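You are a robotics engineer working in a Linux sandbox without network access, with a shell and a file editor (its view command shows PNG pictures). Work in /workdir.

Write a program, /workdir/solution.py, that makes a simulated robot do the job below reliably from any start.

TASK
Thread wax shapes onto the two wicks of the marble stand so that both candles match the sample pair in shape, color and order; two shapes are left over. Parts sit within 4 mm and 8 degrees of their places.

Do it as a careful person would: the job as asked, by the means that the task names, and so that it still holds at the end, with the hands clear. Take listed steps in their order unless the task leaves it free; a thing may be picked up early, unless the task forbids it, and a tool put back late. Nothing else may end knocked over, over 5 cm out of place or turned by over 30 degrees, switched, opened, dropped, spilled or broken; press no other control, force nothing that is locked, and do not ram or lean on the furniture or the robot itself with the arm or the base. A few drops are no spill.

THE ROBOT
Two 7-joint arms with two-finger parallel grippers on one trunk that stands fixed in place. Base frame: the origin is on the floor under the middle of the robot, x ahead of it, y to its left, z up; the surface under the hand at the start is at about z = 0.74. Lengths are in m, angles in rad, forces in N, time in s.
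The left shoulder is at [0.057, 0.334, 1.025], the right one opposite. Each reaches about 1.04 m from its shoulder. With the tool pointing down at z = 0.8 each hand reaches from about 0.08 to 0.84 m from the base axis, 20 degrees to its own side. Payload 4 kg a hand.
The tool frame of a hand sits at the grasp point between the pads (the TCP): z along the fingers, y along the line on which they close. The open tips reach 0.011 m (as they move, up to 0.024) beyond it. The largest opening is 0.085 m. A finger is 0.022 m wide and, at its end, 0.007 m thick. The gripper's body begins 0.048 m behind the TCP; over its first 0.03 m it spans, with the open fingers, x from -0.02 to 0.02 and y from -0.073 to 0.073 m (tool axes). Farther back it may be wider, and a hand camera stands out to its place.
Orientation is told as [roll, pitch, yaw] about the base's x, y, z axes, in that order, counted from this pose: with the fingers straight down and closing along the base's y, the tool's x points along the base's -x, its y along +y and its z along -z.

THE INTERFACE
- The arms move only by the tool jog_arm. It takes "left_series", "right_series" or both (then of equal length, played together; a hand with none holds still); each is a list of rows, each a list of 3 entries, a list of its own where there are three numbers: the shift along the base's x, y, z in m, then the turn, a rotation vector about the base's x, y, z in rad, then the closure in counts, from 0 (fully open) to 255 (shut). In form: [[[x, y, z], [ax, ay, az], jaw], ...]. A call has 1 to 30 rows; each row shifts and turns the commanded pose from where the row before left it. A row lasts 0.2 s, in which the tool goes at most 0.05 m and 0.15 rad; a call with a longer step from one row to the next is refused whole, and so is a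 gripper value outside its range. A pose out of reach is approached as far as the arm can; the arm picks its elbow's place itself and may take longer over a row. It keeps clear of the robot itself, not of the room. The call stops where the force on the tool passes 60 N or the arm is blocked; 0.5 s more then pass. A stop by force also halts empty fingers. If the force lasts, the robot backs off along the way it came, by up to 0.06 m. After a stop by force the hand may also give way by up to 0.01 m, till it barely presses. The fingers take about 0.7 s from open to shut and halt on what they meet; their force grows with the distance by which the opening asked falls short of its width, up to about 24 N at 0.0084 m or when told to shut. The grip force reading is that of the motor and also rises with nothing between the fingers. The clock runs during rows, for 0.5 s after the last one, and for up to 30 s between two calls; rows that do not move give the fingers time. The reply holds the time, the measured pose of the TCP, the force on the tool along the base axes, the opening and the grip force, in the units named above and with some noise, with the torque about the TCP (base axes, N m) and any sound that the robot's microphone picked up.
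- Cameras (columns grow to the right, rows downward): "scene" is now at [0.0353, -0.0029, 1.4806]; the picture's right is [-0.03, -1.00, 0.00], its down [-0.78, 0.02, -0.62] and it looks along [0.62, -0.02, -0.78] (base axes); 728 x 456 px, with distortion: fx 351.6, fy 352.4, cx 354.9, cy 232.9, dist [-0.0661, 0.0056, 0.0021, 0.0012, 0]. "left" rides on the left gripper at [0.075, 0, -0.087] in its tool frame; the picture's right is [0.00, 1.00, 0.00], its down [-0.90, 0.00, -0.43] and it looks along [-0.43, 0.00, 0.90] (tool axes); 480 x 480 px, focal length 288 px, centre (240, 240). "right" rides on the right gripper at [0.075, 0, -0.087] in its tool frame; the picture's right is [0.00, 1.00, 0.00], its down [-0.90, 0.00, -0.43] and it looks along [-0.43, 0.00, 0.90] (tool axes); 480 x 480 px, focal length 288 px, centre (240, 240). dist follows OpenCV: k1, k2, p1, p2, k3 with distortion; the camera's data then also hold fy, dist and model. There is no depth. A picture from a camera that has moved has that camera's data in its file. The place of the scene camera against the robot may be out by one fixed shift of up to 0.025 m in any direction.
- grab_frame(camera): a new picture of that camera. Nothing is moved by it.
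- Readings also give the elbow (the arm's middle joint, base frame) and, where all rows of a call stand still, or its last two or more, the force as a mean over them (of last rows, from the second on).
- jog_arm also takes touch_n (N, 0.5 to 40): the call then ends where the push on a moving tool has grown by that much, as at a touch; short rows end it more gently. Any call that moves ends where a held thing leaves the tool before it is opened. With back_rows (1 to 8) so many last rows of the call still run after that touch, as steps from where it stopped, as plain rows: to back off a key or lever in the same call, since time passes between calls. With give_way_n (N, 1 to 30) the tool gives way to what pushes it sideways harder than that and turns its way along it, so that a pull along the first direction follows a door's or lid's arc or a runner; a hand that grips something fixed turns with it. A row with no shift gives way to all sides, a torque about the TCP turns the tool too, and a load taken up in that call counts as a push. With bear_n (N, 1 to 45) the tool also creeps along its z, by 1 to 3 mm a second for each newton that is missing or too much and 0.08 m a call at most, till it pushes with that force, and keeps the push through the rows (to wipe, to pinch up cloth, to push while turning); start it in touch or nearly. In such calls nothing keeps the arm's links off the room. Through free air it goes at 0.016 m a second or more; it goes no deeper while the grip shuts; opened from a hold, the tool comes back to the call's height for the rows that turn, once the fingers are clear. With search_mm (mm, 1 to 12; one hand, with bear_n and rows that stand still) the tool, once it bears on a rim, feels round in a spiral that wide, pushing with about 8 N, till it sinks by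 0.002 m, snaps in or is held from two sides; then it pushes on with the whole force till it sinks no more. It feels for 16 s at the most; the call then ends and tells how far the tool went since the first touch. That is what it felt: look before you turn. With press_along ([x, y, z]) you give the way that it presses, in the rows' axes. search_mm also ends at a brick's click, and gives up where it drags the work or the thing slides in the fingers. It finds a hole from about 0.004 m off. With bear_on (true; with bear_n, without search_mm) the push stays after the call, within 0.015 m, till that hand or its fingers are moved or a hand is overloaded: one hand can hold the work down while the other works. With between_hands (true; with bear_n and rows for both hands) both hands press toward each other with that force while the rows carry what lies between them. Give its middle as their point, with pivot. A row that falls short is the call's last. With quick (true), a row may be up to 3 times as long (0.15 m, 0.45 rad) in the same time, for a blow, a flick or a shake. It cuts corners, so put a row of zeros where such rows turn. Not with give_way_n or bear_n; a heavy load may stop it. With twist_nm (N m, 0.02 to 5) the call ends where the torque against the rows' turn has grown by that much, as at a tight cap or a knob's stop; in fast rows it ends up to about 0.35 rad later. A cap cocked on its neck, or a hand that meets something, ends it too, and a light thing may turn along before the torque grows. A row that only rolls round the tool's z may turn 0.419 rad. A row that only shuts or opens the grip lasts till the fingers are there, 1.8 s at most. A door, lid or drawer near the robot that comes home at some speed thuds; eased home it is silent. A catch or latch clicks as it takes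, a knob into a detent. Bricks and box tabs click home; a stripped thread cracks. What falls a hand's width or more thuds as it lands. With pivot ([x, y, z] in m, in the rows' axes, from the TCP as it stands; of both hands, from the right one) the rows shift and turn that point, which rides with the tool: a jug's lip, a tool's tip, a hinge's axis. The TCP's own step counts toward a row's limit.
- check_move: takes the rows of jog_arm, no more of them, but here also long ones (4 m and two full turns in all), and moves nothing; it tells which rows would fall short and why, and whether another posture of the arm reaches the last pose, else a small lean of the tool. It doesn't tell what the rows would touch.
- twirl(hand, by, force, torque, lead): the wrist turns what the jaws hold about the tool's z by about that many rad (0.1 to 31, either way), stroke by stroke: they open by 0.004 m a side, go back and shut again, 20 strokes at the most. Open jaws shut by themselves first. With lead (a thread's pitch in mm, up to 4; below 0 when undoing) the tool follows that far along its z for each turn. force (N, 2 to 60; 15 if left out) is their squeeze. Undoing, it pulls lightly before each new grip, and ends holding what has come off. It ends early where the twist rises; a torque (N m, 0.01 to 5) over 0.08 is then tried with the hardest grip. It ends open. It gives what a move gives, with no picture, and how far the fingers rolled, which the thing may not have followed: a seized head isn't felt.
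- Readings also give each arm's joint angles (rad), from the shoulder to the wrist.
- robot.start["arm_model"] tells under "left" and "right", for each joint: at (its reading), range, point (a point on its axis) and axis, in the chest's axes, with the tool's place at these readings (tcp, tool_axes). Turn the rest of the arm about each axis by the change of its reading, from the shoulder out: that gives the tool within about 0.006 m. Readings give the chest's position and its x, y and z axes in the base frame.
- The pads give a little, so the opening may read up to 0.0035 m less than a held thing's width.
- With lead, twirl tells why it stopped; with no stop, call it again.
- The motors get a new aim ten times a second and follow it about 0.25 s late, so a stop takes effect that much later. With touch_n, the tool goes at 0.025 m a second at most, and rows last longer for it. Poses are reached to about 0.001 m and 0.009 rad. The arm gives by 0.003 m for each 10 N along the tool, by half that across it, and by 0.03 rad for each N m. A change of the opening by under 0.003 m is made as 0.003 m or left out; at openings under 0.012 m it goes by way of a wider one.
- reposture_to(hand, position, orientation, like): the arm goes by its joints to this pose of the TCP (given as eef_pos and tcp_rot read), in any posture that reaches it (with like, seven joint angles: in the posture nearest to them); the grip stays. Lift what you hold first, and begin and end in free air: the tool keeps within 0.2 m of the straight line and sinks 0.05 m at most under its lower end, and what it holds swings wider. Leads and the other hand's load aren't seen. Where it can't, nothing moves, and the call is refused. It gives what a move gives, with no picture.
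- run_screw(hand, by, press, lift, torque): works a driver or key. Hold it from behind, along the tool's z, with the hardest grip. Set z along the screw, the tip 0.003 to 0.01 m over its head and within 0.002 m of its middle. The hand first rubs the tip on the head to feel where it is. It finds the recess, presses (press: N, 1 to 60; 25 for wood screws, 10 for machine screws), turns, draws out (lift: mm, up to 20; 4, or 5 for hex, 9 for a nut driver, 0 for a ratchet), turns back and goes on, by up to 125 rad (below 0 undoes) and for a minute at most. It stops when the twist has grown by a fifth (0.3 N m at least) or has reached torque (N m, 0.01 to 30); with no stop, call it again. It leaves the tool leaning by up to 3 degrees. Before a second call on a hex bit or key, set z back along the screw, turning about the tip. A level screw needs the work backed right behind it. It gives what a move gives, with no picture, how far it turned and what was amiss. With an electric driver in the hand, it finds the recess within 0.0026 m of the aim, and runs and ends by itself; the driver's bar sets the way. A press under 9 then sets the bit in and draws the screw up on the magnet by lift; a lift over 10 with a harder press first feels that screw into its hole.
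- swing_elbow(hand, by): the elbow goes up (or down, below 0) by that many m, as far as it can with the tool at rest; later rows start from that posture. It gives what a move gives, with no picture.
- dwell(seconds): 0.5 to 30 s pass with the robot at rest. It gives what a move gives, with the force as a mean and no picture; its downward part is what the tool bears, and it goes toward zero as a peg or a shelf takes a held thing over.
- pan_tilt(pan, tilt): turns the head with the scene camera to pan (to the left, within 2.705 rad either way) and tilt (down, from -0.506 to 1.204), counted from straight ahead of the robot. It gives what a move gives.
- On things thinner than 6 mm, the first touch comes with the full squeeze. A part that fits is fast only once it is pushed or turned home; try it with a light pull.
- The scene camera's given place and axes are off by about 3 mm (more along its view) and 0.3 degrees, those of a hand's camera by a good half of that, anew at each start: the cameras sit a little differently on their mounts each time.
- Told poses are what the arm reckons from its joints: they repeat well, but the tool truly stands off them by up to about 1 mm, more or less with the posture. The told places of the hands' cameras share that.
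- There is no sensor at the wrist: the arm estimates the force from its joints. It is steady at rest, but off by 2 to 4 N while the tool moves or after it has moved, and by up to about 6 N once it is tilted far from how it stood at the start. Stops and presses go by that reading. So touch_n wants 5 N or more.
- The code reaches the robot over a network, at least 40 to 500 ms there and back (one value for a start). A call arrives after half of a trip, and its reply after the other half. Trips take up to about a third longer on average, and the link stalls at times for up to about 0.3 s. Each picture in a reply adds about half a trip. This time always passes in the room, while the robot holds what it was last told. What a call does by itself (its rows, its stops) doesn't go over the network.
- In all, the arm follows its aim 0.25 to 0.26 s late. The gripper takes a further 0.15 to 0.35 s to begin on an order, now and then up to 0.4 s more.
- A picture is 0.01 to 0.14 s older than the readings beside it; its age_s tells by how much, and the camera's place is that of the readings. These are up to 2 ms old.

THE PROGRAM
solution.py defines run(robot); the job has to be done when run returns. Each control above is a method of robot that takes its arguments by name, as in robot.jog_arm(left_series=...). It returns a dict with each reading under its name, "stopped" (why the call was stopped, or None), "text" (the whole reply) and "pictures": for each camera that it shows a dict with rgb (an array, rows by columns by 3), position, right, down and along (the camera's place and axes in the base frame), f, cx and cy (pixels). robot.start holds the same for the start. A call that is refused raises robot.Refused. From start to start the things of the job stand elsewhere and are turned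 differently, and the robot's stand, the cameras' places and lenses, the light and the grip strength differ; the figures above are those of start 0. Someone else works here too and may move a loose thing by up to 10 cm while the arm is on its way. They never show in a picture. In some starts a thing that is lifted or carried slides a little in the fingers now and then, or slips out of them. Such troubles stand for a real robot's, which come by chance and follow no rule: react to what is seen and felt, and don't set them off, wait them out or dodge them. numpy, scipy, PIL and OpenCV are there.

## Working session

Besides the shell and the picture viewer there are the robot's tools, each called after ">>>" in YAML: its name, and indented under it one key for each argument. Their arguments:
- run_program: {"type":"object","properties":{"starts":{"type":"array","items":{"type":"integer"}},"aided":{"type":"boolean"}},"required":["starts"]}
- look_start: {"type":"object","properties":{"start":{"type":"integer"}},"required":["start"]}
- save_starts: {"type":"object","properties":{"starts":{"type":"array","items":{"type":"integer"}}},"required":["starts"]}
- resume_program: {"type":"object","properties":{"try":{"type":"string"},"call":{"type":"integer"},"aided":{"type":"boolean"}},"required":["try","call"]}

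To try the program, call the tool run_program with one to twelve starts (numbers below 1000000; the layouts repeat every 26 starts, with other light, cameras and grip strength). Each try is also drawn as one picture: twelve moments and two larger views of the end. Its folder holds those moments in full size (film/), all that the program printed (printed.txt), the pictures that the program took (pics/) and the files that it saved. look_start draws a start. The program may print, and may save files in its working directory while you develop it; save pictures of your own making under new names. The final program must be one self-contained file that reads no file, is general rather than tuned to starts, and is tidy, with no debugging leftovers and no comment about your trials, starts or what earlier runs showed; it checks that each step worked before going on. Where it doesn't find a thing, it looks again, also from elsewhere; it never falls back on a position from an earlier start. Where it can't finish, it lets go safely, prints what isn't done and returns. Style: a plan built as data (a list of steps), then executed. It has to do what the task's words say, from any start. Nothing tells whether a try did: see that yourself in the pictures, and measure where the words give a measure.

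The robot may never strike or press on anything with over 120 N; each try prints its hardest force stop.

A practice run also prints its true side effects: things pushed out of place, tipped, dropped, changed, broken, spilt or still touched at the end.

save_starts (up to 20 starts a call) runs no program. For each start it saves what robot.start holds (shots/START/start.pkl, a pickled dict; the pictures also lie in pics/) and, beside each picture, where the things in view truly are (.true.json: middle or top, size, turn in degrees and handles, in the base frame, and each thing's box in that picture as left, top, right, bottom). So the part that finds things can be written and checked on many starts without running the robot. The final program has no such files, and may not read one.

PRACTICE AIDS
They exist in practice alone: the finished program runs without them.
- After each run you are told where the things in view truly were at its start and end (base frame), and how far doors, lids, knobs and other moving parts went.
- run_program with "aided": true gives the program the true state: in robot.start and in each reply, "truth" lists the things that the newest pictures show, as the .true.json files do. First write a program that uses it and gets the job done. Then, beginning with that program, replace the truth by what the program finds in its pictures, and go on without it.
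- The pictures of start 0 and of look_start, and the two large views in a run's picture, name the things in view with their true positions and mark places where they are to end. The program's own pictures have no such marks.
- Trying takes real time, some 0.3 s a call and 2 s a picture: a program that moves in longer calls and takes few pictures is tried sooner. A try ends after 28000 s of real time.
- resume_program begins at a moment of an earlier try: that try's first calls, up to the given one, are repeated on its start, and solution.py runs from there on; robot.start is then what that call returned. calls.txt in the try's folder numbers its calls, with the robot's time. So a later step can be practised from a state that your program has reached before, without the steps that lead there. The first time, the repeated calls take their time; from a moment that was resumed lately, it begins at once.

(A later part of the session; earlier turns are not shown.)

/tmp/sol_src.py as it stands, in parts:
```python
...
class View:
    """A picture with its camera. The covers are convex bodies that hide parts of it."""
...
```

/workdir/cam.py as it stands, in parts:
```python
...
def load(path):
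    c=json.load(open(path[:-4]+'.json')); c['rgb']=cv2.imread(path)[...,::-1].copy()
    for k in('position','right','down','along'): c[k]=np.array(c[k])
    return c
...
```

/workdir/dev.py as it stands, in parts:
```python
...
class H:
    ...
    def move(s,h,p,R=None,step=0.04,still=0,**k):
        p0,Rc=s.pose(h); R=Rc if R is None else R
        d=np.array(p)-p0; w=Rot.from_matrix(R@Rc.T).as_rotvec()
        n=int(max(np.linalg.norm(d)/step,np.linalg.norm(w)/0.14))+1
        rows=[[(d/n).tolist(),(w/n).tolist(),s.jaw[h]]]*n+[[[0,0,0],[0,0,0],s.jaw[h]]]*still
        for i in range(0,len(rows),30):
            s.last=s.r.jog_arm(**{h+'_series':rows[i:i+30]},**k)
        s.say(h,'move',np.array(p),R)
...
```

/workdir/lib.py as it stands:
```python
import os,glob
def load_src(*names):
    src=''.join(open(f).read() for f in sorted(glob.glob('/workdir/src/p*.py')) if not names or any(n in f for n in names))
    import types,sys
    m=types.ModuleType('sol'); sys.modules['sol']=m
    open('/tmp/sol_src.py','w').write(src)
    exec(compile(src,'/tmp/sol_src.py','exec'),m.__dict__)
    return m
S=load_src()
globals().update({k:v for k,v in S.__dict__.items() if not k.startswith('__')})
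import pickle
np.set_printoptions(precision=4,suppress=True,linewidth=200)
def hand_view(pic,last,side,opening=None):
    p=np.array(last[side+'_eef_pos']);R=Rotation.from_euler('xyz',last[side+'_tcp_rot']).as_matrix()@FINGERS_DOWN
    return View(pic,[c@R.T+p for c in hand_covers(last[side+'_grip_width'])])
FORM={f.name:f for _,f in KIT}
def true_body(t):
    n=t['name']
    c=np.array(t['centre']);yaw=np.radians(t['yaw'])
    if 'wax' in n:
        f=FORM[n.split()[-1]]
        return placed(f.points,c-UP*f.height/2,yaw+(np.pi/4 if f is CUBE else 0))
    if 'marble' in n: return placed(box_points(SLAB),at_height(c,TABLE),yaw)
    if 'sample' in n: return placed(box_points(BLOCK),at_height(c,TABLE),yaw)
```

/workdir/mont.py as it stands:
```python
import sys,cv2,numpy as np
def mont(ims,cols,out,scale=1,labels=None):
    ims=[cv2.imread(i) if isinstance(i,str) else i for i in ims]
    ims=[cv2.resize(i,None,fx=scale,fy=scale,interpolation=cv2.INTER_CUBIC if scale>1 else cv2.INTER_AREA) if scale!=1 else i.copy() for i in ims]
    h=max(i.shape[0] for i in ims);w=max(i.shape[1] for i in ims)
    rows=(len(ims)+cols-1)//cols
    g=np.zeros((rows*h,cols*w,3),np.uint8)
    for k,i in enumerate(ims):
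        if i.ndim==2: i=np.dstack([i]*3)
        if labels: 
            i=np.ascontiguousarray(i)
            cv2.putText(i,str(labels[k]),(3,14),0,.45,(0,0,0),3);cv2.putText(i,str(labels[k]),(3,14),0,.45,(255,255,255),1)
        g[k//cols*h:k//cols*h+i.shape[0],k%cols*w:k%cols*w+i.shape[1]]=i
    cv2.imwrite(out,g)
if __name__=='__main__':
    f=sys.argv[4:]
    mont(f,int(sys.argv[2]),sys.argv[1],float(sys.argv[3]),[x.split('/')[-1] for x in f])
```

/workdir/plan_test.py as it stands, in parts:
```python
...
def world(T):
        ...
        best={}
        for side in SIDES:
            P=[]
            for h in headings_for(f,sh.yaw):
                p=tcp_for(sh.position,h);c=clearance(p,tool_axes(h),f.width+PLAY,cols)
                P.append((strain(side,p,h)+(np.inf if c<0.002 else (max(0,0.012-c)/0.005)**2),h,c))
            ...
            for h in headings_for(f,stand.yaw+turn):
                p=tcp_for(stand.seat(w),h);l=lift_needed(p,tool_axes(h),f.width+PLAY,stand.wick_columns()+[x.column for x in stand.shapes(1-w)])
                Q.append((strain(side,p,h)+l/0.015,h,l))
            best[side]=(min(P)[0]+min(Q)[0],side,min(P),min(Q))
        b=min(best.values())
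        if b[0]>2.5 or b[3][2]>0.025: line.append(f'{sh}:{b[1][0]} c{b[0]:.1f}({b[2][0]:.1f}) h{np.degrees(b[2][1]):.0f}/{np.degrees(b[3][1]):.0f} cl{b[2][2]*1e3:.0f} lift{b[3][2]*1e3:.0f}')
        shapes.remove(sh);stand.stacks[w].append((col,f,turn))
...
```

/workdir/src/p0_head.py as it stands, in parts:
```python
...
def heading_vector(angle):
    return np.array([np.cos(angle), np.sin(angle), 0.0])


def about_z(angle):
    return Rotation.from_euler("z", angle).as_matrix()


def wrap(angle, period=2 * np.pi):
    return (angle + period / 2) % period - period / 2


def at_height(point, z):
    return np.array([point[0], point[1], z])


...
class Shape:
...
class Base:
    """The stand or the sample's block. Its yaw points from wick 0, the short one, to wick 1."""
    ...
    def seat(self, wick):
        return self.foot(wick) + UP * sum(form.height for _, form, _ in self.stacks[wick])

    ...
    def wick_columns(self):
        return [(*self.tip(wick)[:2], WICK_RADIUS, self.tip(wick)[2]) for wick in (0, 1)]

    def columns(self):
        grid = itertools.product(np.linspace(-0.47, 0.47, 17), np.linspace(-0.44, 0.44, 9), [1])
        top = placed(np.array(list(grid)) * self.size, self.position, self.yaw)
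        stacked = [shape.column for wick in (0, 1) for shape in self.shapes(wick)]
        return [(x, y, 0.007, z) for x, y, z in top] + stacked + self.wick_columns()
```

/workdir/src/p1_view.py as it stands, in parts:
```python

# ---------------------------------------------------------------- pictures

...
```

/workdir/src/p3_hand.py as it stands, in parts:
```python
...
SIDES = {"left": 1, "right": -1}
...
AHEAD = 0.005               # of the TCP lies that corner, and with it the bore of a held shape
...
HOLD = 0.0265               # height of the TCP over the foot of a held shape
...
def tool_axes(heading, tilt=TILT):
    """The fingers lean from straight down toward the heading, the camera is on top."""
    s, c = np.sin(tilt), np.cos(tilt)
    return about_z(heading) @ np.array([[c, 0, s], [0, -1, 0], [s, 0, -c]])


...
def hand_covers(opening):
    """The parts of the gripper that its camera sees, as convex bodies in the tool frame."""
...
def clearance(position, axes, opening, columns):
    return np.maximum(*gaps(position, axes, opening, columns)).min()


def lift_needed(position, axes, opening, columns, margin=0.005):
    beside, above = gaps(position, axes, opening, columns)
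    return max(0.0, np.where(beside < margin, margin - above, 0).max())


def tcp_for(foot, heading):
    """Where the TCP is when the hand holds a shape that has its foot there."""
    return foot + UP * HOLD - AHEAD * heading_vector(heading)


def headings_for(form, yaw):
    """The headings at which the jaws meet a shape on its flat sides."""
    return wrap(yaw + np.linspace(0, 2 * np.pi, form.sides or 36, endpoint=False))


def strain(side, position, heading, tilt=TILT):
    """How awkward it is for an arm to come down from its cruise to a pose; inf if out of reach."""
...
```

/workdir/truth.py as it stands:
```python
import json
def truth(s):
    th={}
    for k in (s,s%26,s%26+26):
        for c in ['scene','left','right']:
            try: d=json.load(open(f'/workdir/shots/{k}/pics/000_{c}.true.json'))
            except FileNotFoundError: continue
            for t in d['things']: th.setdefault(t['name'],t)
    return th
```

```bash
cd /workdir && cat > src/p4_motion.py <<'E'


@dataclass(frozen=True)
class Pose:
    position: np.ndarray
    heading: float
    tilt: float = TILT

    @property
    def axes(self):
        return tool_axes(self.heading, self.tilt)

    def at(self, z):
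        return replace(self, position=at_height(self.position, z))

    def shifted(self, ahead=0.0, left=0.0, up=0.0):
        return replace(self, position=self.position + about_z(self.heading) @ (ahead, left, up))


class Failure(Exception):
    """The job can't go on."""


class Setback(Exception):
    """An attempt didn't work and may be made anew."""


class Hand:
    """One arm with its gripper and its camera."""
    REST_POSTURE = [-0.56, 0.06, 0.04, 2.01, -0.65, 0.61, 1.05]

    def __init__(self, robot, side):
        self.robot, self.side, self.jaw = robot, side, 0
        self.shoulder = SHOULDER * (1, SIDES[side], 1)
        self.rest = Pose(np.array([0.5, 0.5 * SIDES[side], 1.11]), 0.0)
        self.note(robot.start)

    def note(self, reply):
        """Keep the readings of a reply; returns why its call was stopped, or None."""
        self.position = np.array(reply[f"{self.side}_eef_pos"])
        self.axes = Rotation.from_euler("xyz", reply[f"{self.side}_tcp_rot"]).as_matrix() @ FINGERS_DOWN
        self.opening = reply[f"{self.side}_grip_width"]
        return reply["stopped"]

    @property
    def pose(self):
        heading = np.arctan2(self.axes[0, 1], -self.axes[1, 1])
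        tilt = np.arctan2(self.axes[:, 2] @ heading_vector(heading), -self.axes[2, 2])
        return Pose(self.position, heading, tilt)

    def numbers(self, pose):
        """A pose as five numbers, with the heading so that it never turns by way of the shoulder."""
        arm = pose.position - self.shoulder
        bearing = np.arctan2(arm[1], arm[0])
        return np.array([*pose.position, bearing + wrap(pose.heading - bearing), pose.tilt])

    def way(self, poses, stride=0.04, turn=0.125):
        """The poses, a short step apart, that lead from where the hand is through those given."""
        steps = []
        for a, b in itertools.pairwise(map(self.numbers, [self.pose, *poses])):
            count = int(max(np.linalg.norm((b - a)[:3]) / stride, np.hypot(*(b - a)[3:]) / turn)) + 1
            steps += [Pose(p[:3], *p[3:]) for p in np.linspace(a, b, count + 1)[1:]]
        return steps

    def rows(self, way):
        places = [(self.position, self.axes)] + [(pose.position, pose.axes) for pose in way]
        return [[(q - p).tolist(), Rotation.from_matrix(b @ a.T).as_rotvec().tolist(), self.jaw]
                for (p, a), (q, b) in itertools.pairwise(places)]

    def still(self, count):
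        return [[[0, 0, 0], [0, 0, 0], self.jaw]] * count

    def play(self, rows, **options):
        """Run the rows; returns why they were stopped, or None."""
        for start in range(0, len(rows), 30):
            series = {f"{self.side}_series": rows[start:start + 30]}
            stopped = self.note(self.robot.jog_arm(**series, **options))
            if stopped:
                return stopped
        return None

    def reaches(self, *poses):
        rows = self.rows(self.way(poses, stride=0.4, turn=0.7))
        return "fall short" not in self.robot.check_move(**{f"{self.side}_series": rows})["text"]

    def go(self, *poses):
        stopped = self.play(self.rows(self.way(poses)) + self.still(2))
        if stopped:
            raise Setback(f"the {self.side} hand was {stopped}")

    def align(self, pose):
        """Go to a pose and work off what the arm falls short of it."""
        for _ in range(4):
            self.go(pose)
            if np.linalg.norm((self.position - pose.position)[:2]) < 0.0004:
                break
        if np.linalg.norm(self.position - pose.position) > 0.003:
            raise Setback(f"the {self.side} hand doesn't reach its place")

    def move_to_height(self, z, stride=0.03, **options):
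        """Go straight up or down; returns why that was stopped, or None."""
        count = int(abs(z - self.position[2]) / stride) + 1
        row = [[0, 0, (z - self.position[2]) / count], [0, 0, 0], self.jaw]
        return self.play([row] * count, **options)

    def feel_down_to(self, z):
        return self.move_to_height(z, stride=0.005, touch_n=8)

    def set_opening(self, width):
        """The jaws take this opening along with the next move."""
        self.jaw = int(np.clip(round(255 * (1 - width / OPEN)), 0, 255))

    def move_jaws(self, width):
        self.set_opening(width)
        self.play(self.still(3))

    def look(self):
        picture = self.robot.grab_frame(camera=self.side)["pictures"][self.side]
        return View(picture, [cover @ self.axes.T + self.position for cover in hand_covers(self.opening)])

    def park(self):
        """Go out of the head's view, into a posture that leaves all joints room to turn."""
        self.move_to_height(max(self.position[2], self.rest.position[2]))
        orientation = Rotation.from_matrix(self.rest.axes @ FINGERS_DOWN).as_euler("xyz")
        self.note(self.robot.reposture_to(hand=self.side, position=self.rest.position.tolist(),
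                                          orientation=orientation.tolist(), like=self.REST_POSTURE))
E
cat > devlog.py <<'E'
"""logging proxy for development runs"""
import pickle,sys,numpy as np
class Proxy:
    def __init__(s,robot):
        s._r=robot; s.start=robot.start; s.Refused=robot.Refused; s.log=[]; s.calls=[]; s.last=robot.start; s.n=0; s.tag=None; s.truth=robot.start.get('truth'); s.info={}
    def __getattr__(s,name):
        f=getattr(s._r,name)
        def call(**k):
            fr=sys._getframe(1);st=[]
            while fr and len(st)<6: st.append(fr.f_code.co_name);fr=fr.f_back
            try: r=f(**k)
            except s.Refused as e:
                s.calls.append((s.n,name,st,'REFUSED '+str(e),None));raise
            s.n+=1
            if name=='grab_frame':
                s.truth=r.get('truth')
                s.log.append(dict(n=s.n,tag=s.tag or st[1],stack=st,cam=k['camera'],pic=r['pictures'][k['camera']],truth=s.truth,last={a:b for a,b in s.last.items() if a not in('pictures','truth')},info=dict(s.info)))
            else:
                if 'left_eef_pos' in r: s.last=r
                s.calls.append((s.n,name,st,r['text'],{a:b for a,b in k.items()}))
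            return r
        return call
    def save(s): pickle.dump((s.log,s.calls),open('log2.pkl','wb'))
E
cat > aided_driver.py <<'E'

import sys; sys.path.insert(0,'/workdir')
from devlog import Proxy
np.set_printoptions(precision=4,suppress=True,linewidth=200)
FORM={f.name:f for _,f in KIT}
SEQ=[[('blue',HEXAGON,0),('orange',CUBE,np.pi/4),('green',BALL,0),('white',CONE,0)],[('teal',DRUM,0),('white',DISC,0),('pink',BALL,0),('yellow',HEXAGON,0),('purple',DISC,0),('red',CONE,0)]]
LEAF=[(x,y,.01,1.01) for x in np.arange(.825,1,.02) for y in np.arange(-.43,.04,.02)]+[(x,y,.01,1.01) for x in np.arange(.64,1,.02) for y in np.arange(.48,.7,.02)]
def run(robot):
    R=Proxy(robot)
    try: job(R)
    finally: R.save()
def job(R):
    H={s:Hand(R,s) for s in SIDES}
    shapes={};B={};tilt={}
    def absorb(held=None):
        for t in R.truth:
            n=t['name'];c=np.array(t['centre']);yaw=np.radians(t['yaw'])
            if 'wax' in n:
                f=FORM[n.split()[-1]];new=Shape(n.split()[0],f,c-UP*f.height/2,yaw+(np.pi/4 if f is CUBE else 0));old=shapes.get(new.kind)
                if old and new.kind!=held and np.linalg.norm(old.position-new.position)>.004: print('  MOVED',n,old.position,new.position,t['tilt'],'call',R.n,R.tag)
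                shapes[new.kind]=new;tilt[new.kind]=t['tilt']
            if 'marble' in n:
                b=B.setdefault('stand',Base(SLAB,at_height(c,TABLE),0))
                if np.linalg.norm(b.position[:2]-c[:2])>.0025: print('  STAND MOVED',b.position,c,'call',R.n,R.tag)
                b.position=at_height(c,TABLE);b.yaw=wrap(yaw+np.pi)
            if 'sample' in n: B['sample']=Base(BLOCK,at_height(c,TABLE),wrap(yaw+np.pi),tuple(SEQ))
    def look(h,tag,held=None):
        R.tag=tag;h.look();absorb(held)
    absorb()
    for h in H.values():
        try: h.park()
        except R.Refused as e: print('refused',e);return
        print(h.side,h.position,R.last[h.side+'_joint angles'],R.last['time'])
    R.pan_tilt(pan=0,tilt=0.895)
    R.tag='survey';R.grab_frame(camera='scene');absorb()
    stand=B['stand']
    def travel(h,pose):
        for o in H.values():
            if o is not h and np.linalg.norm(o.position-o.rest.position)>.02: o.go(o.pose.at(1.06),o.rest)
        way=[pose]
        if min(clearance(p.position,p.axes,OPEN,LEAF) for p in h.way(way))<.01: way=[h.pose.at(max(1.06,h.position[2])),pose.at(1.06),pose]
        h.go(*way)
    h=H['left']
    if 'sample' not in B:
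        travel(h,Pose(np.array([.72,.2,CRUISE]),0));look(h,'hover')
    sample=B.get('sample') or Base(BLOCK,np.array([.88,.2,TABLE]),np.pi/2,tuple(SEQ))
    hd=sample.yaw-np.pi/2
    travel(h,Pose(at_height(sample.position,.97),hd,np.radians(68)).shifted(-.17));look(h,'sample')
    for side in(.05,-.05):
        travel(h,Pose(at_height(stand.position,1.0),-0.3).shifted(-.11,side));look(h,'stand')
    L=[]
    for w in(0,1):
        z=0
        for it in SEQ[w]: L.append((z,w,it));z+=it[1].height
    for z,w,(col,f,turn) in sorted(L,key=lambda a:a[:2]):
      kind=(col,f)
      for attempt in range(3):
        R.info=dict(colour=col,form=f.name,wick=w,count=[len(s) for s in stand.stacks])
        def options(side):
            sh=shapes[kind];cols=[x.column for k,x in shapes.items() if k!=kind]+stand.columns()+sample.columns()+LEAF
            P=[];Q=[]
            for hd in headings_for(f,sh.yaw):
                p=tcp_for(sh.position,hd);c=clearance(p,tool_axes(hd),f.width+PLAY,cols)
                P.append((strain(side,p,hd)+(100 if c<0.002 else (max(0,0.012-c)/0.005)**2),hd,c))
            for hd in headings_for(f,stand.yaw+turn):
                p=tcp_for(stand.seat(w),hd);l=lift_needed(p,tool_axes(hd),f.width+PLAY,stand.wick_columns()+[x.column for x in stand.shapes(1-w)])
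                Q.append((strain(side,p,hd)+l/0.015,hd,l))
            return min(P)[0]+min(Q)[0],side,min(P),min(Q)
        if kind not in shapes: print('unknown',kind);return
        if tilt[kind]>15: print('LYING',col,f.name,shapes[kind].position,tilt[kind]);break
        c,side,P,Q=min(options(s) for s in SIDES);h=H[side]
        try:
            h.set_opening(OPEN)
            travel(h,Pose(tcp_for(shapes[kind].position,P[1]),P[1]).at(CRUISE));look(h,'hover')
            c,side,P,Q=options(side)
            grasp=Pose(tcp_for(shapes[kind].position,P[1]),P[1])
            if not h.reaches(grasp.at(CRUISE),grasp): print('  unreachable pick',R.calls[-1][3][:300])
            h.set_opening(f.width+PLAY)
            h.go(grasp.at(CRUISE),grasp.at(.82));look(h,'close')
            if np.linalg.norm(tcp_for(shapes[kind].position,P[1])-grasp.position)>.004: h.move_to_height(CRUISE);continue
            h.align(grasp.at(.82))
            st=h.feel_down_to(grasp.position[2])
            if st: print('  pick stop',h.position,st[:60])
            h.move_jaws(f.width-.012);look(h,'gripped',kind)
            loc=lambda:(shapes[kind].position+UP*f.height/2-h.position)@about_z(h.pose.heading)
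            ref=loc();w0=h.opening
            place=Pose(tcp_for(stand.seat(w),Q[1]),Q[1])
            if not h.reaches(grasp.at(CRUISE),place.at(CRUISE),place.shifted(up=Q[2])): print('  unreachable place',R.calls[-1][3][:300])
            st=h.move_to_height(CRUISE)
            if st: raise Setback(st)
            D=[]
            for side_ in(.05,-.05):
                travel(h,place.at(CRUISE if side_>0 else CRUISE).shifted(-.075,side_));look(h,'wick',kind);D.append((np.round((loc()-ref)*1e3).astype(int).tolist(),tilt[kind]))
            off=about_z(Q[1])@loc()
            over=Pose(at_height(stand.tip(w)-off,stand.tip(w)[2]+HOLD+.012),Q[1])
            h.go(over.at(CRUISE));h.align(over);look(h,'over',kind);D.append((np.round((loc()-ref)*1e3).astype(int).tolist(),tilt[kind]))
            zz=place.position[2]+Q[2]+.001
            st=h.feel_down_to(zz);short=h.position[2]-zz
            look(h,'seated',kind)
            h.move_jaws(f.width+PLAY)
            h.set_opening(f.width+PLAY);h.move_to_height(CRUISE)
            h.set_opening(OPEN);h.go(place.at(CRUISE).shifted(-.12));look(h,'verify',kind)
            e=shapes[kind].position-stand.seat(w);ey=np.degrees(wrap(shapes[kind].yaw-stand.yaw-turn,f.period)) if f.sides else 0
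            slid=max(np.abs(d[0]).max() for d in D)>1 or max(d[1] for d in D)>2
            print(f'{col} {f.name} {side[0]} w{w0:.4f} lift{Q[2]*1e3:.0f} short{short*1e3:.0f}{"S" if st else ""} err',np.round(e*1e3).astype(int),f'yaw{ey:.0f}',('SLID',D) if slid else '')
            if np.linalg.norm(e)<.005: break
        except Setback as e:
            print('  SETBACK',col,f.name,'call',R.n,e,h.position,h.opening,[l for l in R.last['text'].split('\n') if 'sound' in l or 'hear' in l])
            h.set_opening(OPEN);h.move_to_height(1.0);look(h,'lost',kind);print('   now',shapes[kind].position,tilt[kind])
            h.go(h.pose.at(1.06),h.rest);R.tag='survey';R.grab_frame(camera='scene');absorb(kind);print('   now',shapes[kind].position,tilt[kind])
      if np.linalg.norm(shapes[kind].position-stand.seat(w))<.005: stand.stacks[w].append((col,f,turn))
    for o in H.values(): o.go(o.pose.at(1.06),o.rest)
    R.tag='survey';R.grab_frame(camera='scene');print('time',R.last['time'])
E
cat src/p*.py aided_driver.py > solution.py; python -c "import sys;print(sys.version)"
```

```text
3.13.15 (main, Aug  5 2026, 12:25:43) [GCC 15.3.0]
```

>>> run_program:
  starts: [2,21]
  aided: true

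```text
start 2: the program ran to its end; ended at 436 s after 312 calls; force stops 0; side effects: none; picture: runs/008_start2/film.png
truly, at the start (base frame, m): marble candle stand middle [0.582, 0.031, 0.819], turned -1.0 degrees; teal wax drum middle [0.75, -0.042, 0.75], turned -103.0 degrees; white wax disc middle [0.648, 0.168, 0.747], turned 93.0 degrees; pink wax ball middle [0.626, -0.336, 0.756], turned -117.0 degrees; yellow wax hexagon middle [0.526, -0.213, 0.748], turned -153.0 degrees; purple wax disc middle [0.494, -0.118, 0.747], turned 29.0 degrees; red wax cone middle [0.746, -0.2, 0.755], turned -49.0 degrees; blue wax hexagon middle [0.553, 0.35, 0.748], turned -3.0 degrees; orange wax cube middle [0.725, 0.252, 0.753], turned 97.0 degrees; green wax ball middle [0.779, 0.184, 0.756], turned -7.0 degrees; white wax cone middle [0.495, 0.165, 0.755], turned -36.0 degrees; yellow wax ball middle [0.616, -0.188, 0.756], turned -64.0 degrees; red wax drum middle [0.521, 0.273, 0.75], turned -29.0 degrees
truly, at the end (base frame, m): marble candle stand middle [0.582, 0.031, 0.819], turned -1.0 degrees; teal wax drum middle [0.536, 0.032, 0.772], turned -88.0 degrees; white wax disc middle [0.536, 0.031, 0.788], turned 78.0 degrees; pink wax ball middle [0.537, 0.031, 0.811], turned -82.0 degrees; yellow wax hexagon middle [0.537, 0.032, 0.835], turned 179.0 degrees; purple wax disc middle [0.537, 0.031, 0.849], turned 39.0 degrees; red wax cone middle [0.537, 0.032, 0.871], turned -20.0 degrees; blue wax hexagon middle [0.626, 0.031, 0.77], turned -1.0 degrees; orange wax cube middle [0.627, 0.03, 0.791], turned 101.0 degrees; green wax ball middle [0.627, 0.03, 0.82], turned -61.0 degrees; white wax cone middle [0.628, 0.031,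 0.851], turned -50.0 degrees; red wax drum middle [0.521, 0.273, 0.75], turned -29.0 degrees
left [0.5002 0.5001 1.11  ] [-0.846, 0.01, -0.244, 1.857, -0.522, 0.775, 0.888] 6.2
right [ 0.5    -0.5005  1.11  ] [-0.724, 0.007, -0.124, 1.859, -0.515, 0.773, 0.878] 12.8
blue hexagon r w0.0520 lift1 short-0 err [-1  1  0] yaw-0 
teal drum r w0.0456 lift21 short-1 err [-1  0  0] yaw0 
orange cube l w0.0320 lift58 short0 err [0 0 0] yaw11 
white disc l w0.0508 lift1 short-0 err [-1 -1  1] yaw0 
pink ball r w0.0372 lift0 short0 err [ 0 -1  0] yaw0 
green ball l w0.0376 lift0 short-0 err [1 0 0] yaw0 
  unreachable pick left hand would fall short: row 1, 2 (row 1: joint 1 at its end (1 is at the shoulder); short by 0.118 m and 0.157 rad; another posture of the arm reaches the last pose)
  SETBACK yellow hexagon call 191 the left hand doesn't reach its place [ 0.5405 -0.0933  0.9697] 0.0612 []
   now [ 0.526 -0.213  0.74 ] 0
   now [ 0.526 -0.213  0.74 ] 0
yellow hexagon l w0.0520 lift0 short-0 err [0 0 0] yaw0 
white cone r w0.0392 lift0 short-0 err [1 1 0] yaw0 
purple disc l w0.0508 lift0 short0 err [ 0 -1  0] yaw0 
red cone r w0.0396 lift0 short-0 err [0 0 0] yaw0 
time 436.0

start 21: the program ran to its end; ended at 429 s after 311 calls; force stops 0; side effects: none; picture: runs/008_start21/film.png
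truly, at the start (base frame, m): marble candle stand middle [0.522, -0.034, 0.819], turned -52.0 degrees; teal wax drum middle [0.762, -0.137, 0.75], turned 102.0 degrees; white wax disc middle [0.513, 0.13, 0.747], turned 74.0 degrees; pink wax ball middle [0.754, -0.378, 0.756], turned -80.0 degrees; yellow wax hexagon middle [0.689, 0.028, 0.748], turned 9.0 degrees; purple wax disc middle [0.493, -0.236, 0.747], turned -18.0 degrees; red wax cone middle [0.719, -0.283, 0.755], turned 89.0 degrees; blue wax hexagon middle [0.736, 0.143, 0.748], turned -45.0 degrees; orange wax cube middle [0.712, 0.318, 0.753], turned -177.0 degrees; green wax ball middle [0.731, -0.038, 0.756], turned 93.0 degrees; white wax cone middle [0.61, -0.17, 0.755], turned 94.0 degrees; red wax drum middle [0.521, 0.223, 0.75], turned -29.0 degrees
truly, at the end (base frame, m): marble candle stand middle [0.522, -0.034, 0.819], turned -52.0 degrees; teal wax drum middle [0.493, 0.002, 0.772], turned 128.0 degrees; white wax disc middle [0.494, 0.002, 0.788], turned 69.0 degrees; pink wax ball middle [0.674, -0.38, 0.756], turned -99.0 degrees; yellow wax hexagon middle [0.494, 0.001, 0.803], turned 7.0 degrees; purple wax disc middle [0.493, 0.001, 0.817], turned -12.0 degrees; red wax cone middle [0.495, 0.001, 0.839], turned 118.0 degrees; blue wax hexagon middle [0.55, -0.069, 0.77], turned -80.0 degrees; orange wax cube middle [0.55, -0.069, 0.791], turned -52.0 degrees; green wax ball middle [0.549, -0.069, 0.82], turned 99.0 degrees; white wax cone middle [0.55, -0.069, 0.851], turned 79.0 degrees; carousel leaflet middle [0.84, 0.521, 0.873], turned 180.0 degrees
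left [0.5    0.5002 1.11  ] [-0.545, 0.0, 0.058, 1.868, -0.524, 0.771, 0.894] 6.9
right [ 0.5003 -0.4997  1.1102] [-0.688, 0.005, -0.089, 1.861, -0.518, 0.773, 0.883] 17.9
blue hexagon r w0.0519 lift1 short1 err [0 0 0] yaw-28 ('SLID', [([-1, 0, 0], 1), ([-7, 0, -1], 1), ([-7, 0, -1], 2)])
teal drum r w0.0460 lift21 short-0 err [-1  1  0] yaw0 
  unreachable place left hand would fall short: row 3, 4 (row 3: joint 1 at its end (1 is at the shoulder); short by 0.069 m and 0.105 rad; another posture of the arm reaches the last pose)
  SETBACK orange cube call 90 the left hand doesn't reach its place [0.5024 0.0159 0.9695] 0.0319 []
   now [0.599 0.087 0.74 ] 0
   now [0.599 0.087 0.74 ] 0
orange cube r w0.0319 lift0 short-0 err [0 0 0] yaw0 
white disc r w0.0504 lift1 short1 err [0 1 1] yaw0 
  SETBACK pink ball call 159 stopped in row 7 (right hand): the held thing left the tool; the commanded pose is now the measured one [ 0.7487 -0.3782  0.9418] 0.026 []
   now [ 0.674 -0.38   0.74 ] 180
   now [ 0.674 -0.38   0.74 ] 180
LYING pink ball [ 0.674 -0.38   0.74 ] 180
green ball r w0.0376 lift0 short-1 err [-1  0  0] yaw0 
yellow hexagon l w0.0519 lift0 short-0 err [0 0 0] yaw-1 
  unreachable pick left hand would fall short: row 1, 2 (row 1: joint 1 at its end (1 is at the shoulder); short by 0.115 m and 0.157 rad; another posture of the arm reaches the last pose)
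  SETBACK white cone call 227 the left hand doesn't reach its place [ 0.5456 -0.073   0.968 ] 0.0563 []
   now [ 0.61 -0.17  0.74] 0
   now [ 0.61 -0.17  0.74] 0
white cone l w0.0396 lift0 short0 err [0 0 0] yaw0 
purple disc l w0.0504 lift0 short-0 err [-1  0 -1] yaw0 
red cone r w0.0392 lift0 short0 err [1 0 0] yaw0 
time 429.1
```

```bash
cd /workdir && python - <<'E'
import pickle,numpy as np
np.set_printoptions(precision=2,suppress=True,linewidth=200)
log,calls=pickle.load(open('runs/008_start2/log2.pkl','rb'))
for l in log:
    c=l['cam']
    if c!='scene' and l['tag'] in('sample','stand','hover','gripped','seated','lost'):
        L=l['last'];print(l['n'],l['tag'],c[0],np.array(L[c+'_eef_pos']),np.array(L[c+'_tcp_rot']),np.array(L[c+'_joint angles']),np.array(L[c+'_elbow']))
for l in log:
    if l['info'].get('form')=='cube': print(l['tag'],[(t['centre'],t['yaw'],t['tilt']) for t in l['truth'] if 'cube' in t['name']])
E
```

```text
8 hover l [0.72 0.2  0.97] [-0.    0.66  3.14] [ 0.3   0.56  0.06  1.58  0.36  0.39 -0.56] [0.27 0.27 1.38]
10 sample l [0.75 0.22 0.97] [0.   1.19 2.85] [ 0.17  0.66  0.17  1.95  0.43 -0.71 -0.34] [0.32 0.29 1.36]
12 stand l [0.49 0.11 1.  ] [-0.    0.66  2.84] [ 1.1   0.13  0.59  2.14  0.29  0.26 -0.49] [0.09 0.28 1.44]
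14 stand l [0.46 0.02 1.  ] [0.   0.66 2.85] [ 1.42  0.24  0.68  2.03  0.44  0.36 -0.87] [0.08 0.23 1.43]
17 hover r [0.55 0.35 0.97] [ 0.    0.67 -2.15] [ 0.75  0.98 -0.52  0.83  0.56  0.75 -0.2 ] [ 0.32 -0.1   1.26]
25 gripped r [0.55 0.35 0.77] [ 0.01  0.66 -2.14] [ 0.79  1.2  -0.35  1.    0.67  0.36 -0.37] [ 0.34 -0.06  1.18]
39 seated r [0.62 0.03 0.79] [ 0.    0.66 -2.11] [ 0.03  0.99 -0.61  1.64  0.6   0.11  0.19] [ 0.41 -0.32  1.26]
45 hover r [ 0.74 -0.04  0.97] [ 0.    0.66 -2.67] [ 0.13  0.74 -0.45  1.31  0.5   0.51 -0.26] [ 0.34 -0.3   1.34]
55 gripped r [ 0.75 -0.04  0.77] [ 0.01  0.67 -2.67] [ 0.31  1.   -0.1   1.46  0.55  0.03 -0.41] [ 0.4  -0.23  1.25]
68 seated r [0.53 0.03 0.81] [ 0.01  0.66 -2.46] [ 0.78  0.72  0.21  2.01  0.53 -0.28 -0.55] [ 0.26 -0.14  1.34]
75 hover l [0.72 0.25 0.97] [-0.    0.66  2.48] [ 2.39 -0.99  1.81  1.51  0.94  0.74  0.04] [0.32 0.56 1.26]
83 gripped l [0.72 0.25 0.77] [0.01 0.66 2.48] [ 2.5  -1.19  2.2   1.64  1.28  0.31 -0.18] [0.38 0.55 1.19]
95 seated l [0.62 0.03 0.86] [0.01 0.66 2.34] [ 2.93 -0.85  2.31  1.81  1.32  0.26 -0.67] [0.37 0.38 1.31]
101 hover l [0.64 0.17 0.97] [-0.01  0.66  2.84] [ 2.76 -0.54  2.29  1.85  1.1   0.42 -0.88] [0.26 0.39 1.39]
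109 gripped l [0.64 0.17 0.77] [-0.    0.67  2.84] [ 2.83 -1.03  2.35  2.    2.34  0.62 -1.92] [0.41 0.43 1.25]
122 seated l [0.53 0.03 0.81] [0.01 0.67 2.6 ] [ 3.   -0.98  2.13  2.16  2.21  0.78 -1.85] [0.41 0.37 1.26]
129 hover r [ 0.62 -0.34  0.97] [ 0.    0.67 -3.08] [-0.1   0.33 -0.07  1.97 -0.2   0.18  0.28] [ 0.2  -0.35  1.42]
139 gripped r [ 0.62 -0.34  0.77] [-0.01  0.67 -3.09] [-0.21  0.82 -0.22  2.12 -0.12 -0.45  0.29] [ 0.36 -0.4   1.31]
150 seated r [0.53 0.03 0.82] [-0.    0.66 -2.47] [ 0.57  0.69 -0.08  2.   -0.06 -0.22  0.12] [ 0.29 -0.19  1.35]
157 hover l [0.77 0.18 0.97] [0.   0.66 3.03] [ 2.75 -1.02  1.83  1.4   1.52  1.01 -0.97] [0.39 0.45 1.25]
167 gripped l [0.77 0.19 0.77] [0.   0.66 3.02] [ 2.78 -1.31  2.03  1.54  1.98  0.83 -1.33] [0.44 0.46 1.14]
178 seated l [0.62 0.03 0.83] [0.   0.67 2.07] [ 2.69 -1.34  1.72  1.72  1.52  0.73 -0.25] [0.43 0.5  1.13]
184 hover l [ 0.54 -0.09  0.97] [-0.    0.66  2.4 ] [ 3.06 -1.04  1.59  1.75  1.62  1.09 -1.06] [0.42 0.35 1.24]
193 lost l [ 0.54 -0.09  1.  ] [0.   0.67 2.42] [ 3.06 -1.01  1.55  1.7   1.57  1.12 -1.03] [0.41 0.35 1.25]
197 hover l [ 0.52 -0.21  0.97] [0.01 0.66 2.57] [ 1.2   0.67  0.41  1.42 -0.07  0.47 -0.33] [0.16 0.09 1.35]
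206 gripped l [ 0.52 -0.21  0.77] [0.   0.67 2.57] [ 1.18  0.99  0.36  1.56 -0.11  0.01 -0.38] [0.2  0.01 1.26]
220 seated l [0.53 0.04 0.85] [-0.    0.66  2.07] [-0.14  0.74 -0.68  1.97 -0.18  0.05  0.96] [0.34 0.38 1.34]
227 hover r [0.49 0.16 0.97] [-0.    0.66 -2.38] [ 0.87  0.51 -0.02  1.66  0.26  0.32 -0.34] [ 0.2  -0.17  1.39]
236 gripped r [0.49 0.16 0.77] [-0.    0.66 -2.37] [ 1.    0.89  0.19  1.81  0.23 -0.2  -0.4 ] [ 0.24 -0.06  1.29]
250 seated r [0.62 0.03 0.86] [ 0.01  0.67 -2.63] [ 0.65  0.7   0.09  1.74  0.2   0.04 -0.28] [ 0.28 -0.17  1.35]
257 hover l [ 0.49 -0.11  0.97] [-0.    0.66  2.42] [-1.76 -0.59 -2.23  1.76 -1.08  0.5   0.84] [0.09 0.09 1.37]
264 gripped l [ 0.49 -0.12  0.77] [-0.    0.67  2.42] [-1.83 -1.02 -2.33  1.91 -2.19  0.57  1.76] [ 0.14 -0.02  1.24]
276 seated l [0.53 0.03 0.87] [-0.    0.67  2.6 ] [-2.04 -0.67 -2.3   2.08 -1.9   0.5   1.75] [0.17 0.09 1.35]
283 hover r [ 0.74 -0.2   0.97] [ 0.01  0.67 -2.94] [ 0.45  0.61  0.43  1.54 -0.62  0.43  0.51] [ 0.28 -0.23  1.37]
293 gripped r [ 0.74 -0.2   0.77] [-0.    0.66 -2.94] [ 0.07  0.94 -0.18  1.65 -0.72 -0.15  0.82] [ 0.4  -0.31  1.27]
305 seated r [0.53 0.03 0.88] [-0.    0.66 -2.46] [ 0.54  0.56 -0.13  1.96 -0.63 -0.05  0.7 ] [ 0.25 -0.22  1.38]
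hover [([0.725, 0.252, 0.753], 97.0, 0)]
close [([0.725, 0.252, 0.753], 97.0, 0)]
gripped [([0.725, 0.252, 0.753], 97.0, 0)]
wick [([0.612, 0.119, 0.956], 89.0, 0)]
wick [([0.54, 0.05, 0.955], 89.0, 0)]
over [([0.626, 0.03, 0.903], 89.0, 0)]
seated [([0.626, 0.029, 0.849], 89.0, 0)]
verify [([0.627, 0.03, 0.791], 100.0, 0)]
```

View /workdir/runs/008_start2/film.png

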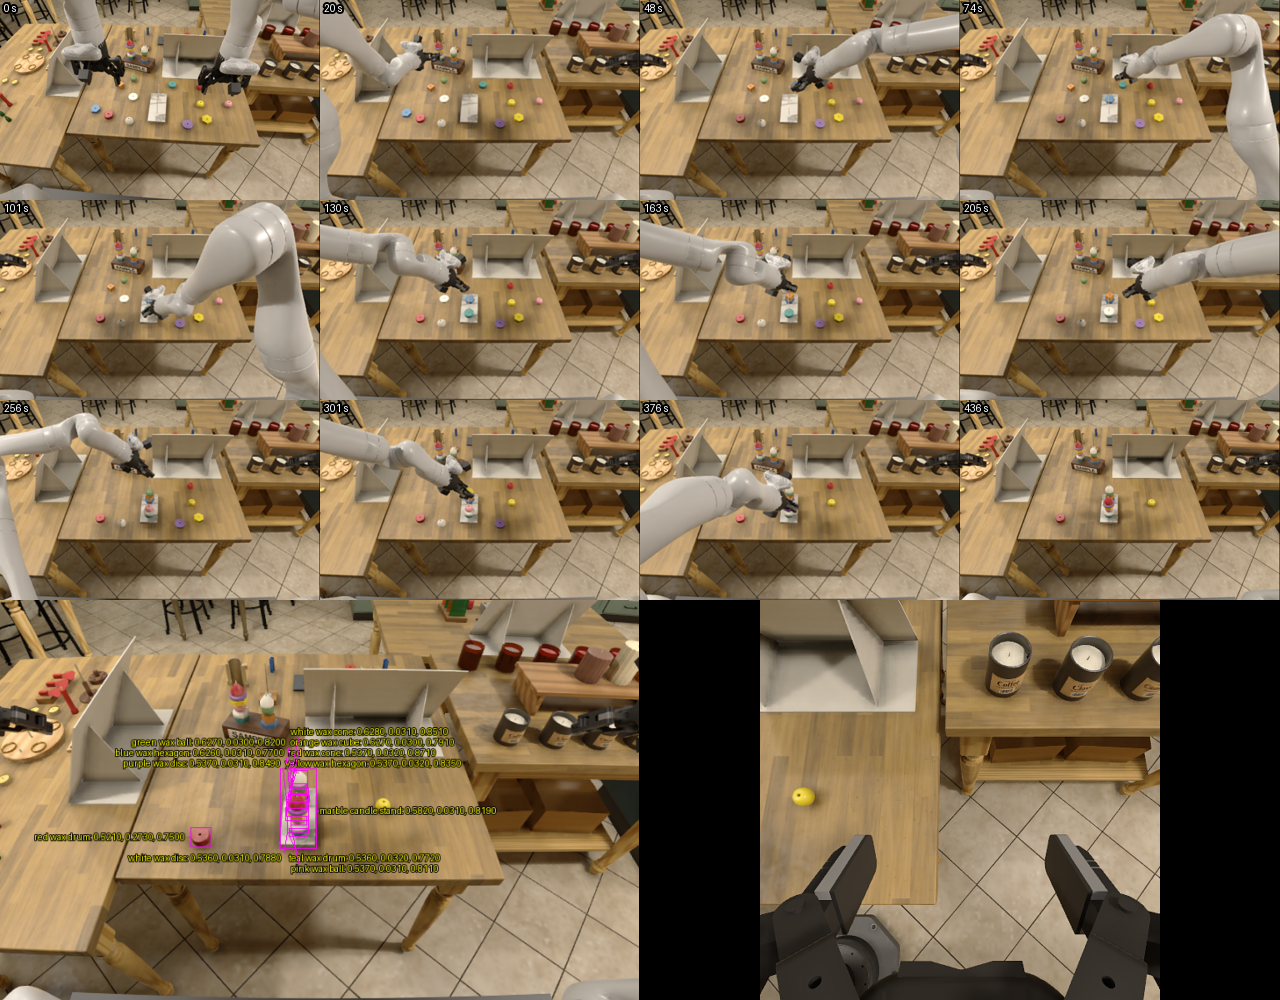

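```bash
cd /workdir && python - <<'E'
s=open('src/p3_hand.py').read()
s=s.replace("return wrap(yaw + np.linspace(0, 2 * np.pi, form.sides or 36, endpoint=False))","return wrap(yaw + np.pi / 2 + np.linspace(0, 2 * np.pi, form.sides or 36, endpoint=False))")
s=s.replace('''def tcp_for(foot, heading):
    """Where the TCP is when the hand holds a shape that has its foot there."""
    return foot + UP * HOLD - AHEAD * heading_vector(heading)''','''def tcp_for(foot, heading, ahead=AHEAD):
    """Where the TCP is when the hand holds a shape that has its foot there."""
    return foot + UP * HOLD - ahead * heading_vector(heading)''')
open('src/p3_hand.py','w').write(s)
s=open('plan_test.py').read()
s=s.replace("for side in SIDES:\n","for side,ah in itertools.product(SIDES,(.005,-.005)):\n").replace("tcp_for(sh.position,h)","tcp_for(sh.position,h,ah)").replace("tcp_for(stand.seat(w),h)","tcp_for(stand.seat(w),h,ah)").replace("best[side]=(min(P)[0]+min(Q)[0],side,min(P),min(Q))","best[side,ah]=(min(P)[0]+min(Q)[0]+(ah<0)*1.5,side,min(P),min(Q),ah)").replace("lift{b[3][2]*1e3:.0f}","lift{b[3][2]*1e3:.0f} ah{b[4]}").replace("b[0]>2.5 or b[3][2]>0.025","b[0]>2.5 or b[3][2]>0.025 or b[4]<0 or f.sides and b[3][2]>.003")
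open('plan_test.py','w').write(s)
E
python plan_test.py
```

```text
0 [0.634 0.123] 119 orange cube:l c1.6(0.1) h24/-16 cl51 lift0 ah-0.005
1 [ 0.659 -0.048] 135 orange cube:l c1.8(0.0) h-9/0 cl35 lift0 ah-0.005
2 [0.582 0.031] 179 orange cube:l c1.8(0.2) h-38/-46 cl33 lift0 ah-0.005
3 [0.636 0.007] 0 
4 [0.519 0.003] 175 orange cube:l c1.6(0.0) h-24/-50 cl17 lift0 ah-0.005
5 [0.552 0.031] -103 
6 [0.708 0.106] -51 
7 [ 0.683 -0.043] 156 orange cube:l c1.9(0.0) h2/-69 cl102 lift0 ah-0.005
8 [ 0.698 -0.075] -90 
9 [ 0.652 -0.084] -86 
10 [0.573 0.087] -22 
11 [ 0.579 -0.23 ] 89 
12 [0.625 0.008] 100 orange cube:l c1.6(0.1) h3/-35 cl45 lift0 ah-0.005
13 [ 0.73  -0.148] -96 
14 [ 0.605 -0.06 ] 68 
15 [ 0.561 -0.01 ] -91 
16 [0.652 0.028] -40 
17 [ 0.711 -0.044] 108 orange cube:l c2.1(0.6) h-52/-27 cl9 lift0 ah-0.005 | yellow hexagon:l cinf(inf) h-124/-42 cl57 lift0 ah-0.005
18 [0.709 0.015] 88 orange cube:l c1.9(0.4) h-37/-47 cl23 lift0 ah-0.005
19 [0.609 0.017] -82 
20 [ 0.739 -0.099] -155 orange cube:r c1.9(0.0) h36/-20 cl29 lift0 ah-0.005
21 [ 0.522 -0.034] 128 orange cube:l c2.1(0.3) h-42/-7 cl109 lift0 ah-0.005
22 [0.639 0.063] -3 
23 [0.573 0.13 ] -92 
24 [ 0.682 -0.027] -98 
25 [0.667 0.002] -22 
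```

```bash
cd /workdir && python - <<'E'
from plan_test import *
shapes,stand,sample=world(truth(17))
sh=[x for x in shapes if x.kind==('yellow',HEXAGON)][0];print(sh.position,np.degrees(sh.yaw),stand.position)
for side in SIDES:
  for h in headings_for(HEXAGON,sh.yaw):
    p=tcp_for(sh.position,h);S_=SHOULDER*(1,SIDES[side],1);w=p-S_-WRIST*tool_axes(h)[:,2]
    print(side,round(np.degrees(h)),strain(side,p,h),np.linalg.norm(w),np.linalg.norm(w+UP*.2))
X=[]
for s in range(26):
    shapes,stand,sample=world(truth(s))
    for x in shapes:
        d=min(np.linalg.norm((x.position-SHOULDER*(1,sg,1))[:2]) for sg in(1,-1));X.append((round(d,3),s,str(x),x.position[:2]))
X.sort(key=lambda a:a[0]);print(X[:3],X[-8:],sep='\n')
E
```

```text
[0.835 0.029 0.74 ] -94.0 [ 0.711 -0.044  0.74 ]
left -4 0.2789940255505008 0.651851269203188 0.6775439531560439
left 56 inf 0.8157852005683472 0.8364575451048611
left 116 inf 0.9886134764759796 1.005739696525117
left 176 inf 1.024017725417375 1.0405614029289605
left -124 inf 0.8988975946482685 0.91769963330109
left -64 inf 0.7043903557409482 0.7282317656882126
right -4 2.375360171508084 0.6941743529501311 0.7183549008604628
right 56 2.707801645197358 0.6983283755104114 0.7223698854046467
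right 116 inf 0.8839059210768236 0.9030201595818225
right 176 inf 1.0339885622370533 1.0503752082630096
right -124 inf 1.0311875964574881 1.0476180555833712
right -64 inf 0.8773372793949396 0.896591564265818
[(np.float64(0.384), 4, 'blue hexagon', array([0.426, 0.227])), (np.float64(0.388), 5, 'green ball', array([0.439, 0.266])), (np.float64(0.395), 14, 'purple disc', array([ 0.445, -0.258]))]
[(np.float64(0.789), 24, 'green ball', array([0.838, 0.221])), (np.float64(0.79), 15, 'blue hexagon', array([0.794, 0.05 ])), (np.float64(0.804), 14, 'green ball', array([0.795, 0.015])), (np.float64(0.807), 8, 'white disc', array([0.841, 0.142])), (np.float64(0.814), 9, 'white cone', array([0.799, 0.   ])), (np.float64(0.823), 7, 'orange cube', array([0.879, 0.292])), (np.float64(0.825), 24, 'orange cube', array([0.84 , 0.073])), (np.float64(0.836), 17, 'yellow hexagon', array([0.835, 0.029]))]
```

```bash
cd /workdir && python - <<'E'
from plan_test import *
shapes,stand,sample=world(truth(17))
print(sample and (sample.position,np.degrees(sample.yaw)))
for x in shapes: print(x,x.position[:2],end='; ')
from mont import mont
ims=[cv2.imread(f'shots/{s}/pics/000_scene.png')[60:330,130:600] for s in (17,24,7,8)]
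log=pickle.load(open('runs/007_start17/log.pkl','rb'));ims[0]=log[0][2]['pictures']['scene']['rgb'][60:330,130:600,::-1]
log=pickle.load(open('runs/007_start7/log.pkl','rb'));ims[2]=log[0][2]['pictures']['scene']['rgb'][60:330,130:600,::-1]
mont(ims,2,'v/a.png',1.6)
E
```

```text
None
teal drum [ 0.511 -0.02 ]; white disc [0.725 0.267]; pink ball [ 0.681 -0.325]; yellow hexagon [0.835 0.029]; purple disc [ 0.554 -0.196]; red cone [ 0.754 -0.379]; blue hexagon [0.497 0.191]; orange cube [0.715 0.168]; green ball [0.568 0.101]; white cone [0.711 0.102]; red drum [0.571 0.223]; yellow ball [ 0.666 -0.238]; 
```

View /workdir/v/a.png

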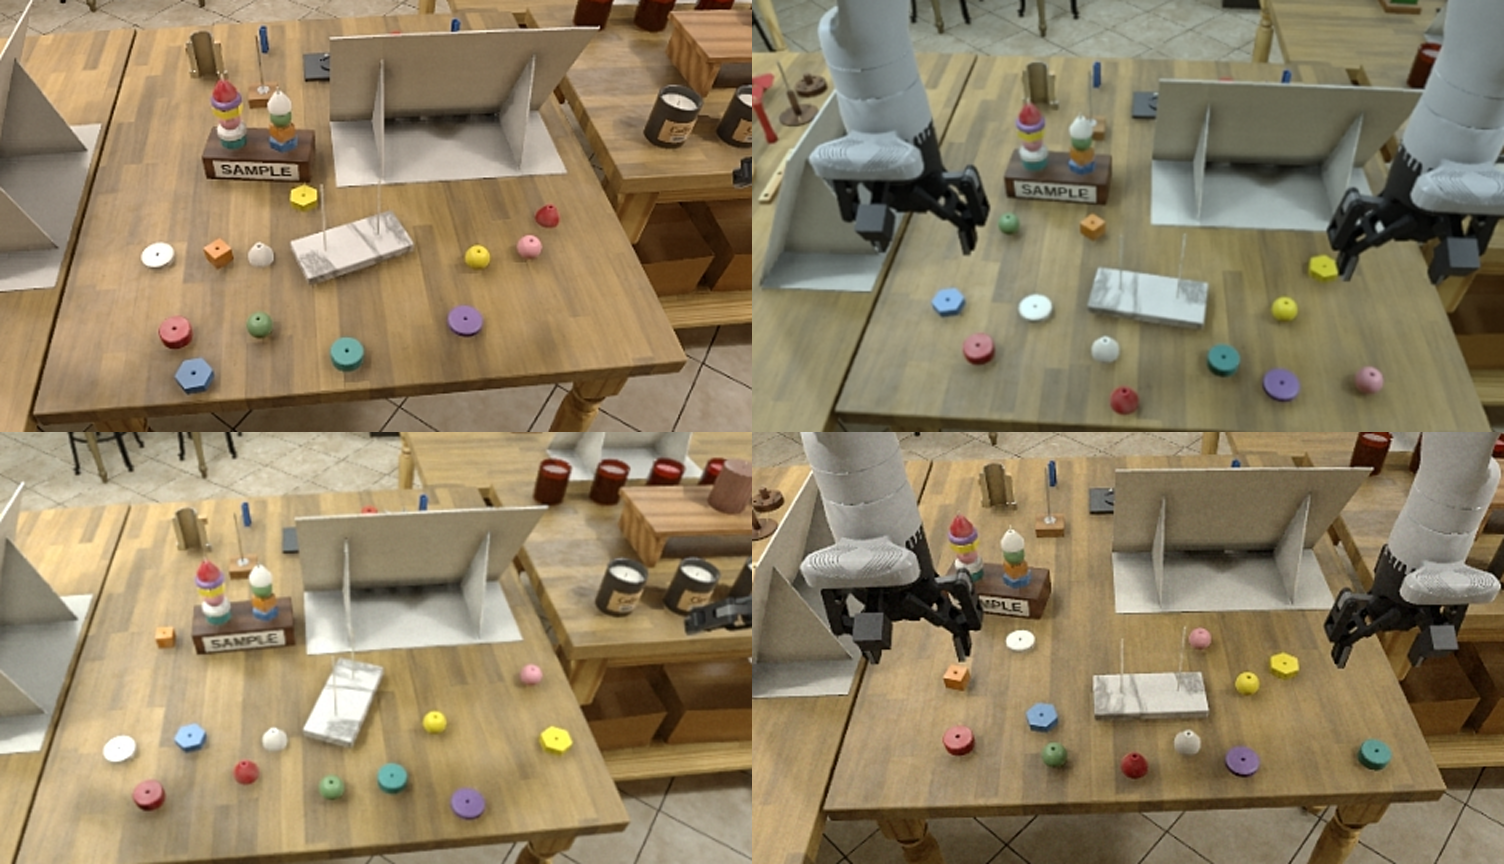

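```bash
cd /workdir && python - <<'E'
s=open('src/p4_motion.py').read()
s=s.replace("REST_POSTURE = [-0.56, 0.06, 0.04, 2.01, -0.65, 0.61, 1.05]","REST_POSTURE = [-0.4, 0.35, 0.0, 1.5, -0.4, 0.7, 0.7]").replace("np.array([0.5, 0.5 * SIDES[side], 1.11])","np.array([0.62, 0.5 * SIDES[side], 1.11])")
open('src/p4_motion.py','w').write(s)
s=open('aided_driver.py').read()
s=s.replace("def options(side):","def options(side,ah):").replace("tcp_for(sh.position,hd)","tcp_for(sh.position,hd,ah)").replace("tcp_for(stand.seat(w),hd)","tcp_for(stand.seat(w),hd,ah)")
s=s.replace("return min(P)[0]+min(Q)[0],side,min(P),min(Q)","return min(P)[0]+min(Q)[0]+1.5*(ah<0)+abs(sh.position[1]-H[side].shoulder[1]),side,min(P),min(Q),ah")
s=s.replace("c,side,P,Q=min(options(s) for s in SIDES);h=H[side]","c,side,P,Q,ah=min(options(s,a) for s in SIDES for a in(.005,-.005));h=H[side]\n        if c>50: print('no grip',col,f.name);break")
s=s.replace("c,side,P,Q=options(side)","c,side,P,Q,ah=options(side,ah)").replace("P[1]),P[1])","P[1],ah),P[1])").replace("tcp_for(shapes[kind].position,P[1])-","tcp_for(shapes[kind].position,P[1],ah)-").replace("tcp_for(stand.seat(w),Q[1])","tcp_for(stand.seat(w),Q[1],ah)")
s=s.replace("""            print(f'{col} {f.name} {side[0]}""","""            if slid or st or ah<0 or abs(ey)>2 or np.linalg.norm(e)>.003: print(f'{col} {f.name} {side[0]}""")
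s=s.replace("        print(h.side,h.position,R.last[h.side+'_joint angles'],R.last['time'])\n","")
s=s.replace("o.go(o.pose.at(1.06),o.rest)\n        way","o.go(o.pose.at(1.06),o.rest);o.park()\n        way")
s=s.replace("print('  SETBACK',col,f.name,'call',R.n,e,","print('  SETBACK',col,f.name,'call',R.n,str(e)[:90],")
s=s.replace("look(h,'lost',kind);print('   now',shapes[kind].position,tilt[kind])","look(h,'lost',kind)")
open('aided_driver.py','w').write(s)
E
cat src/p*.py aided_driver.py > solution.py
```

```text
(no output)
```

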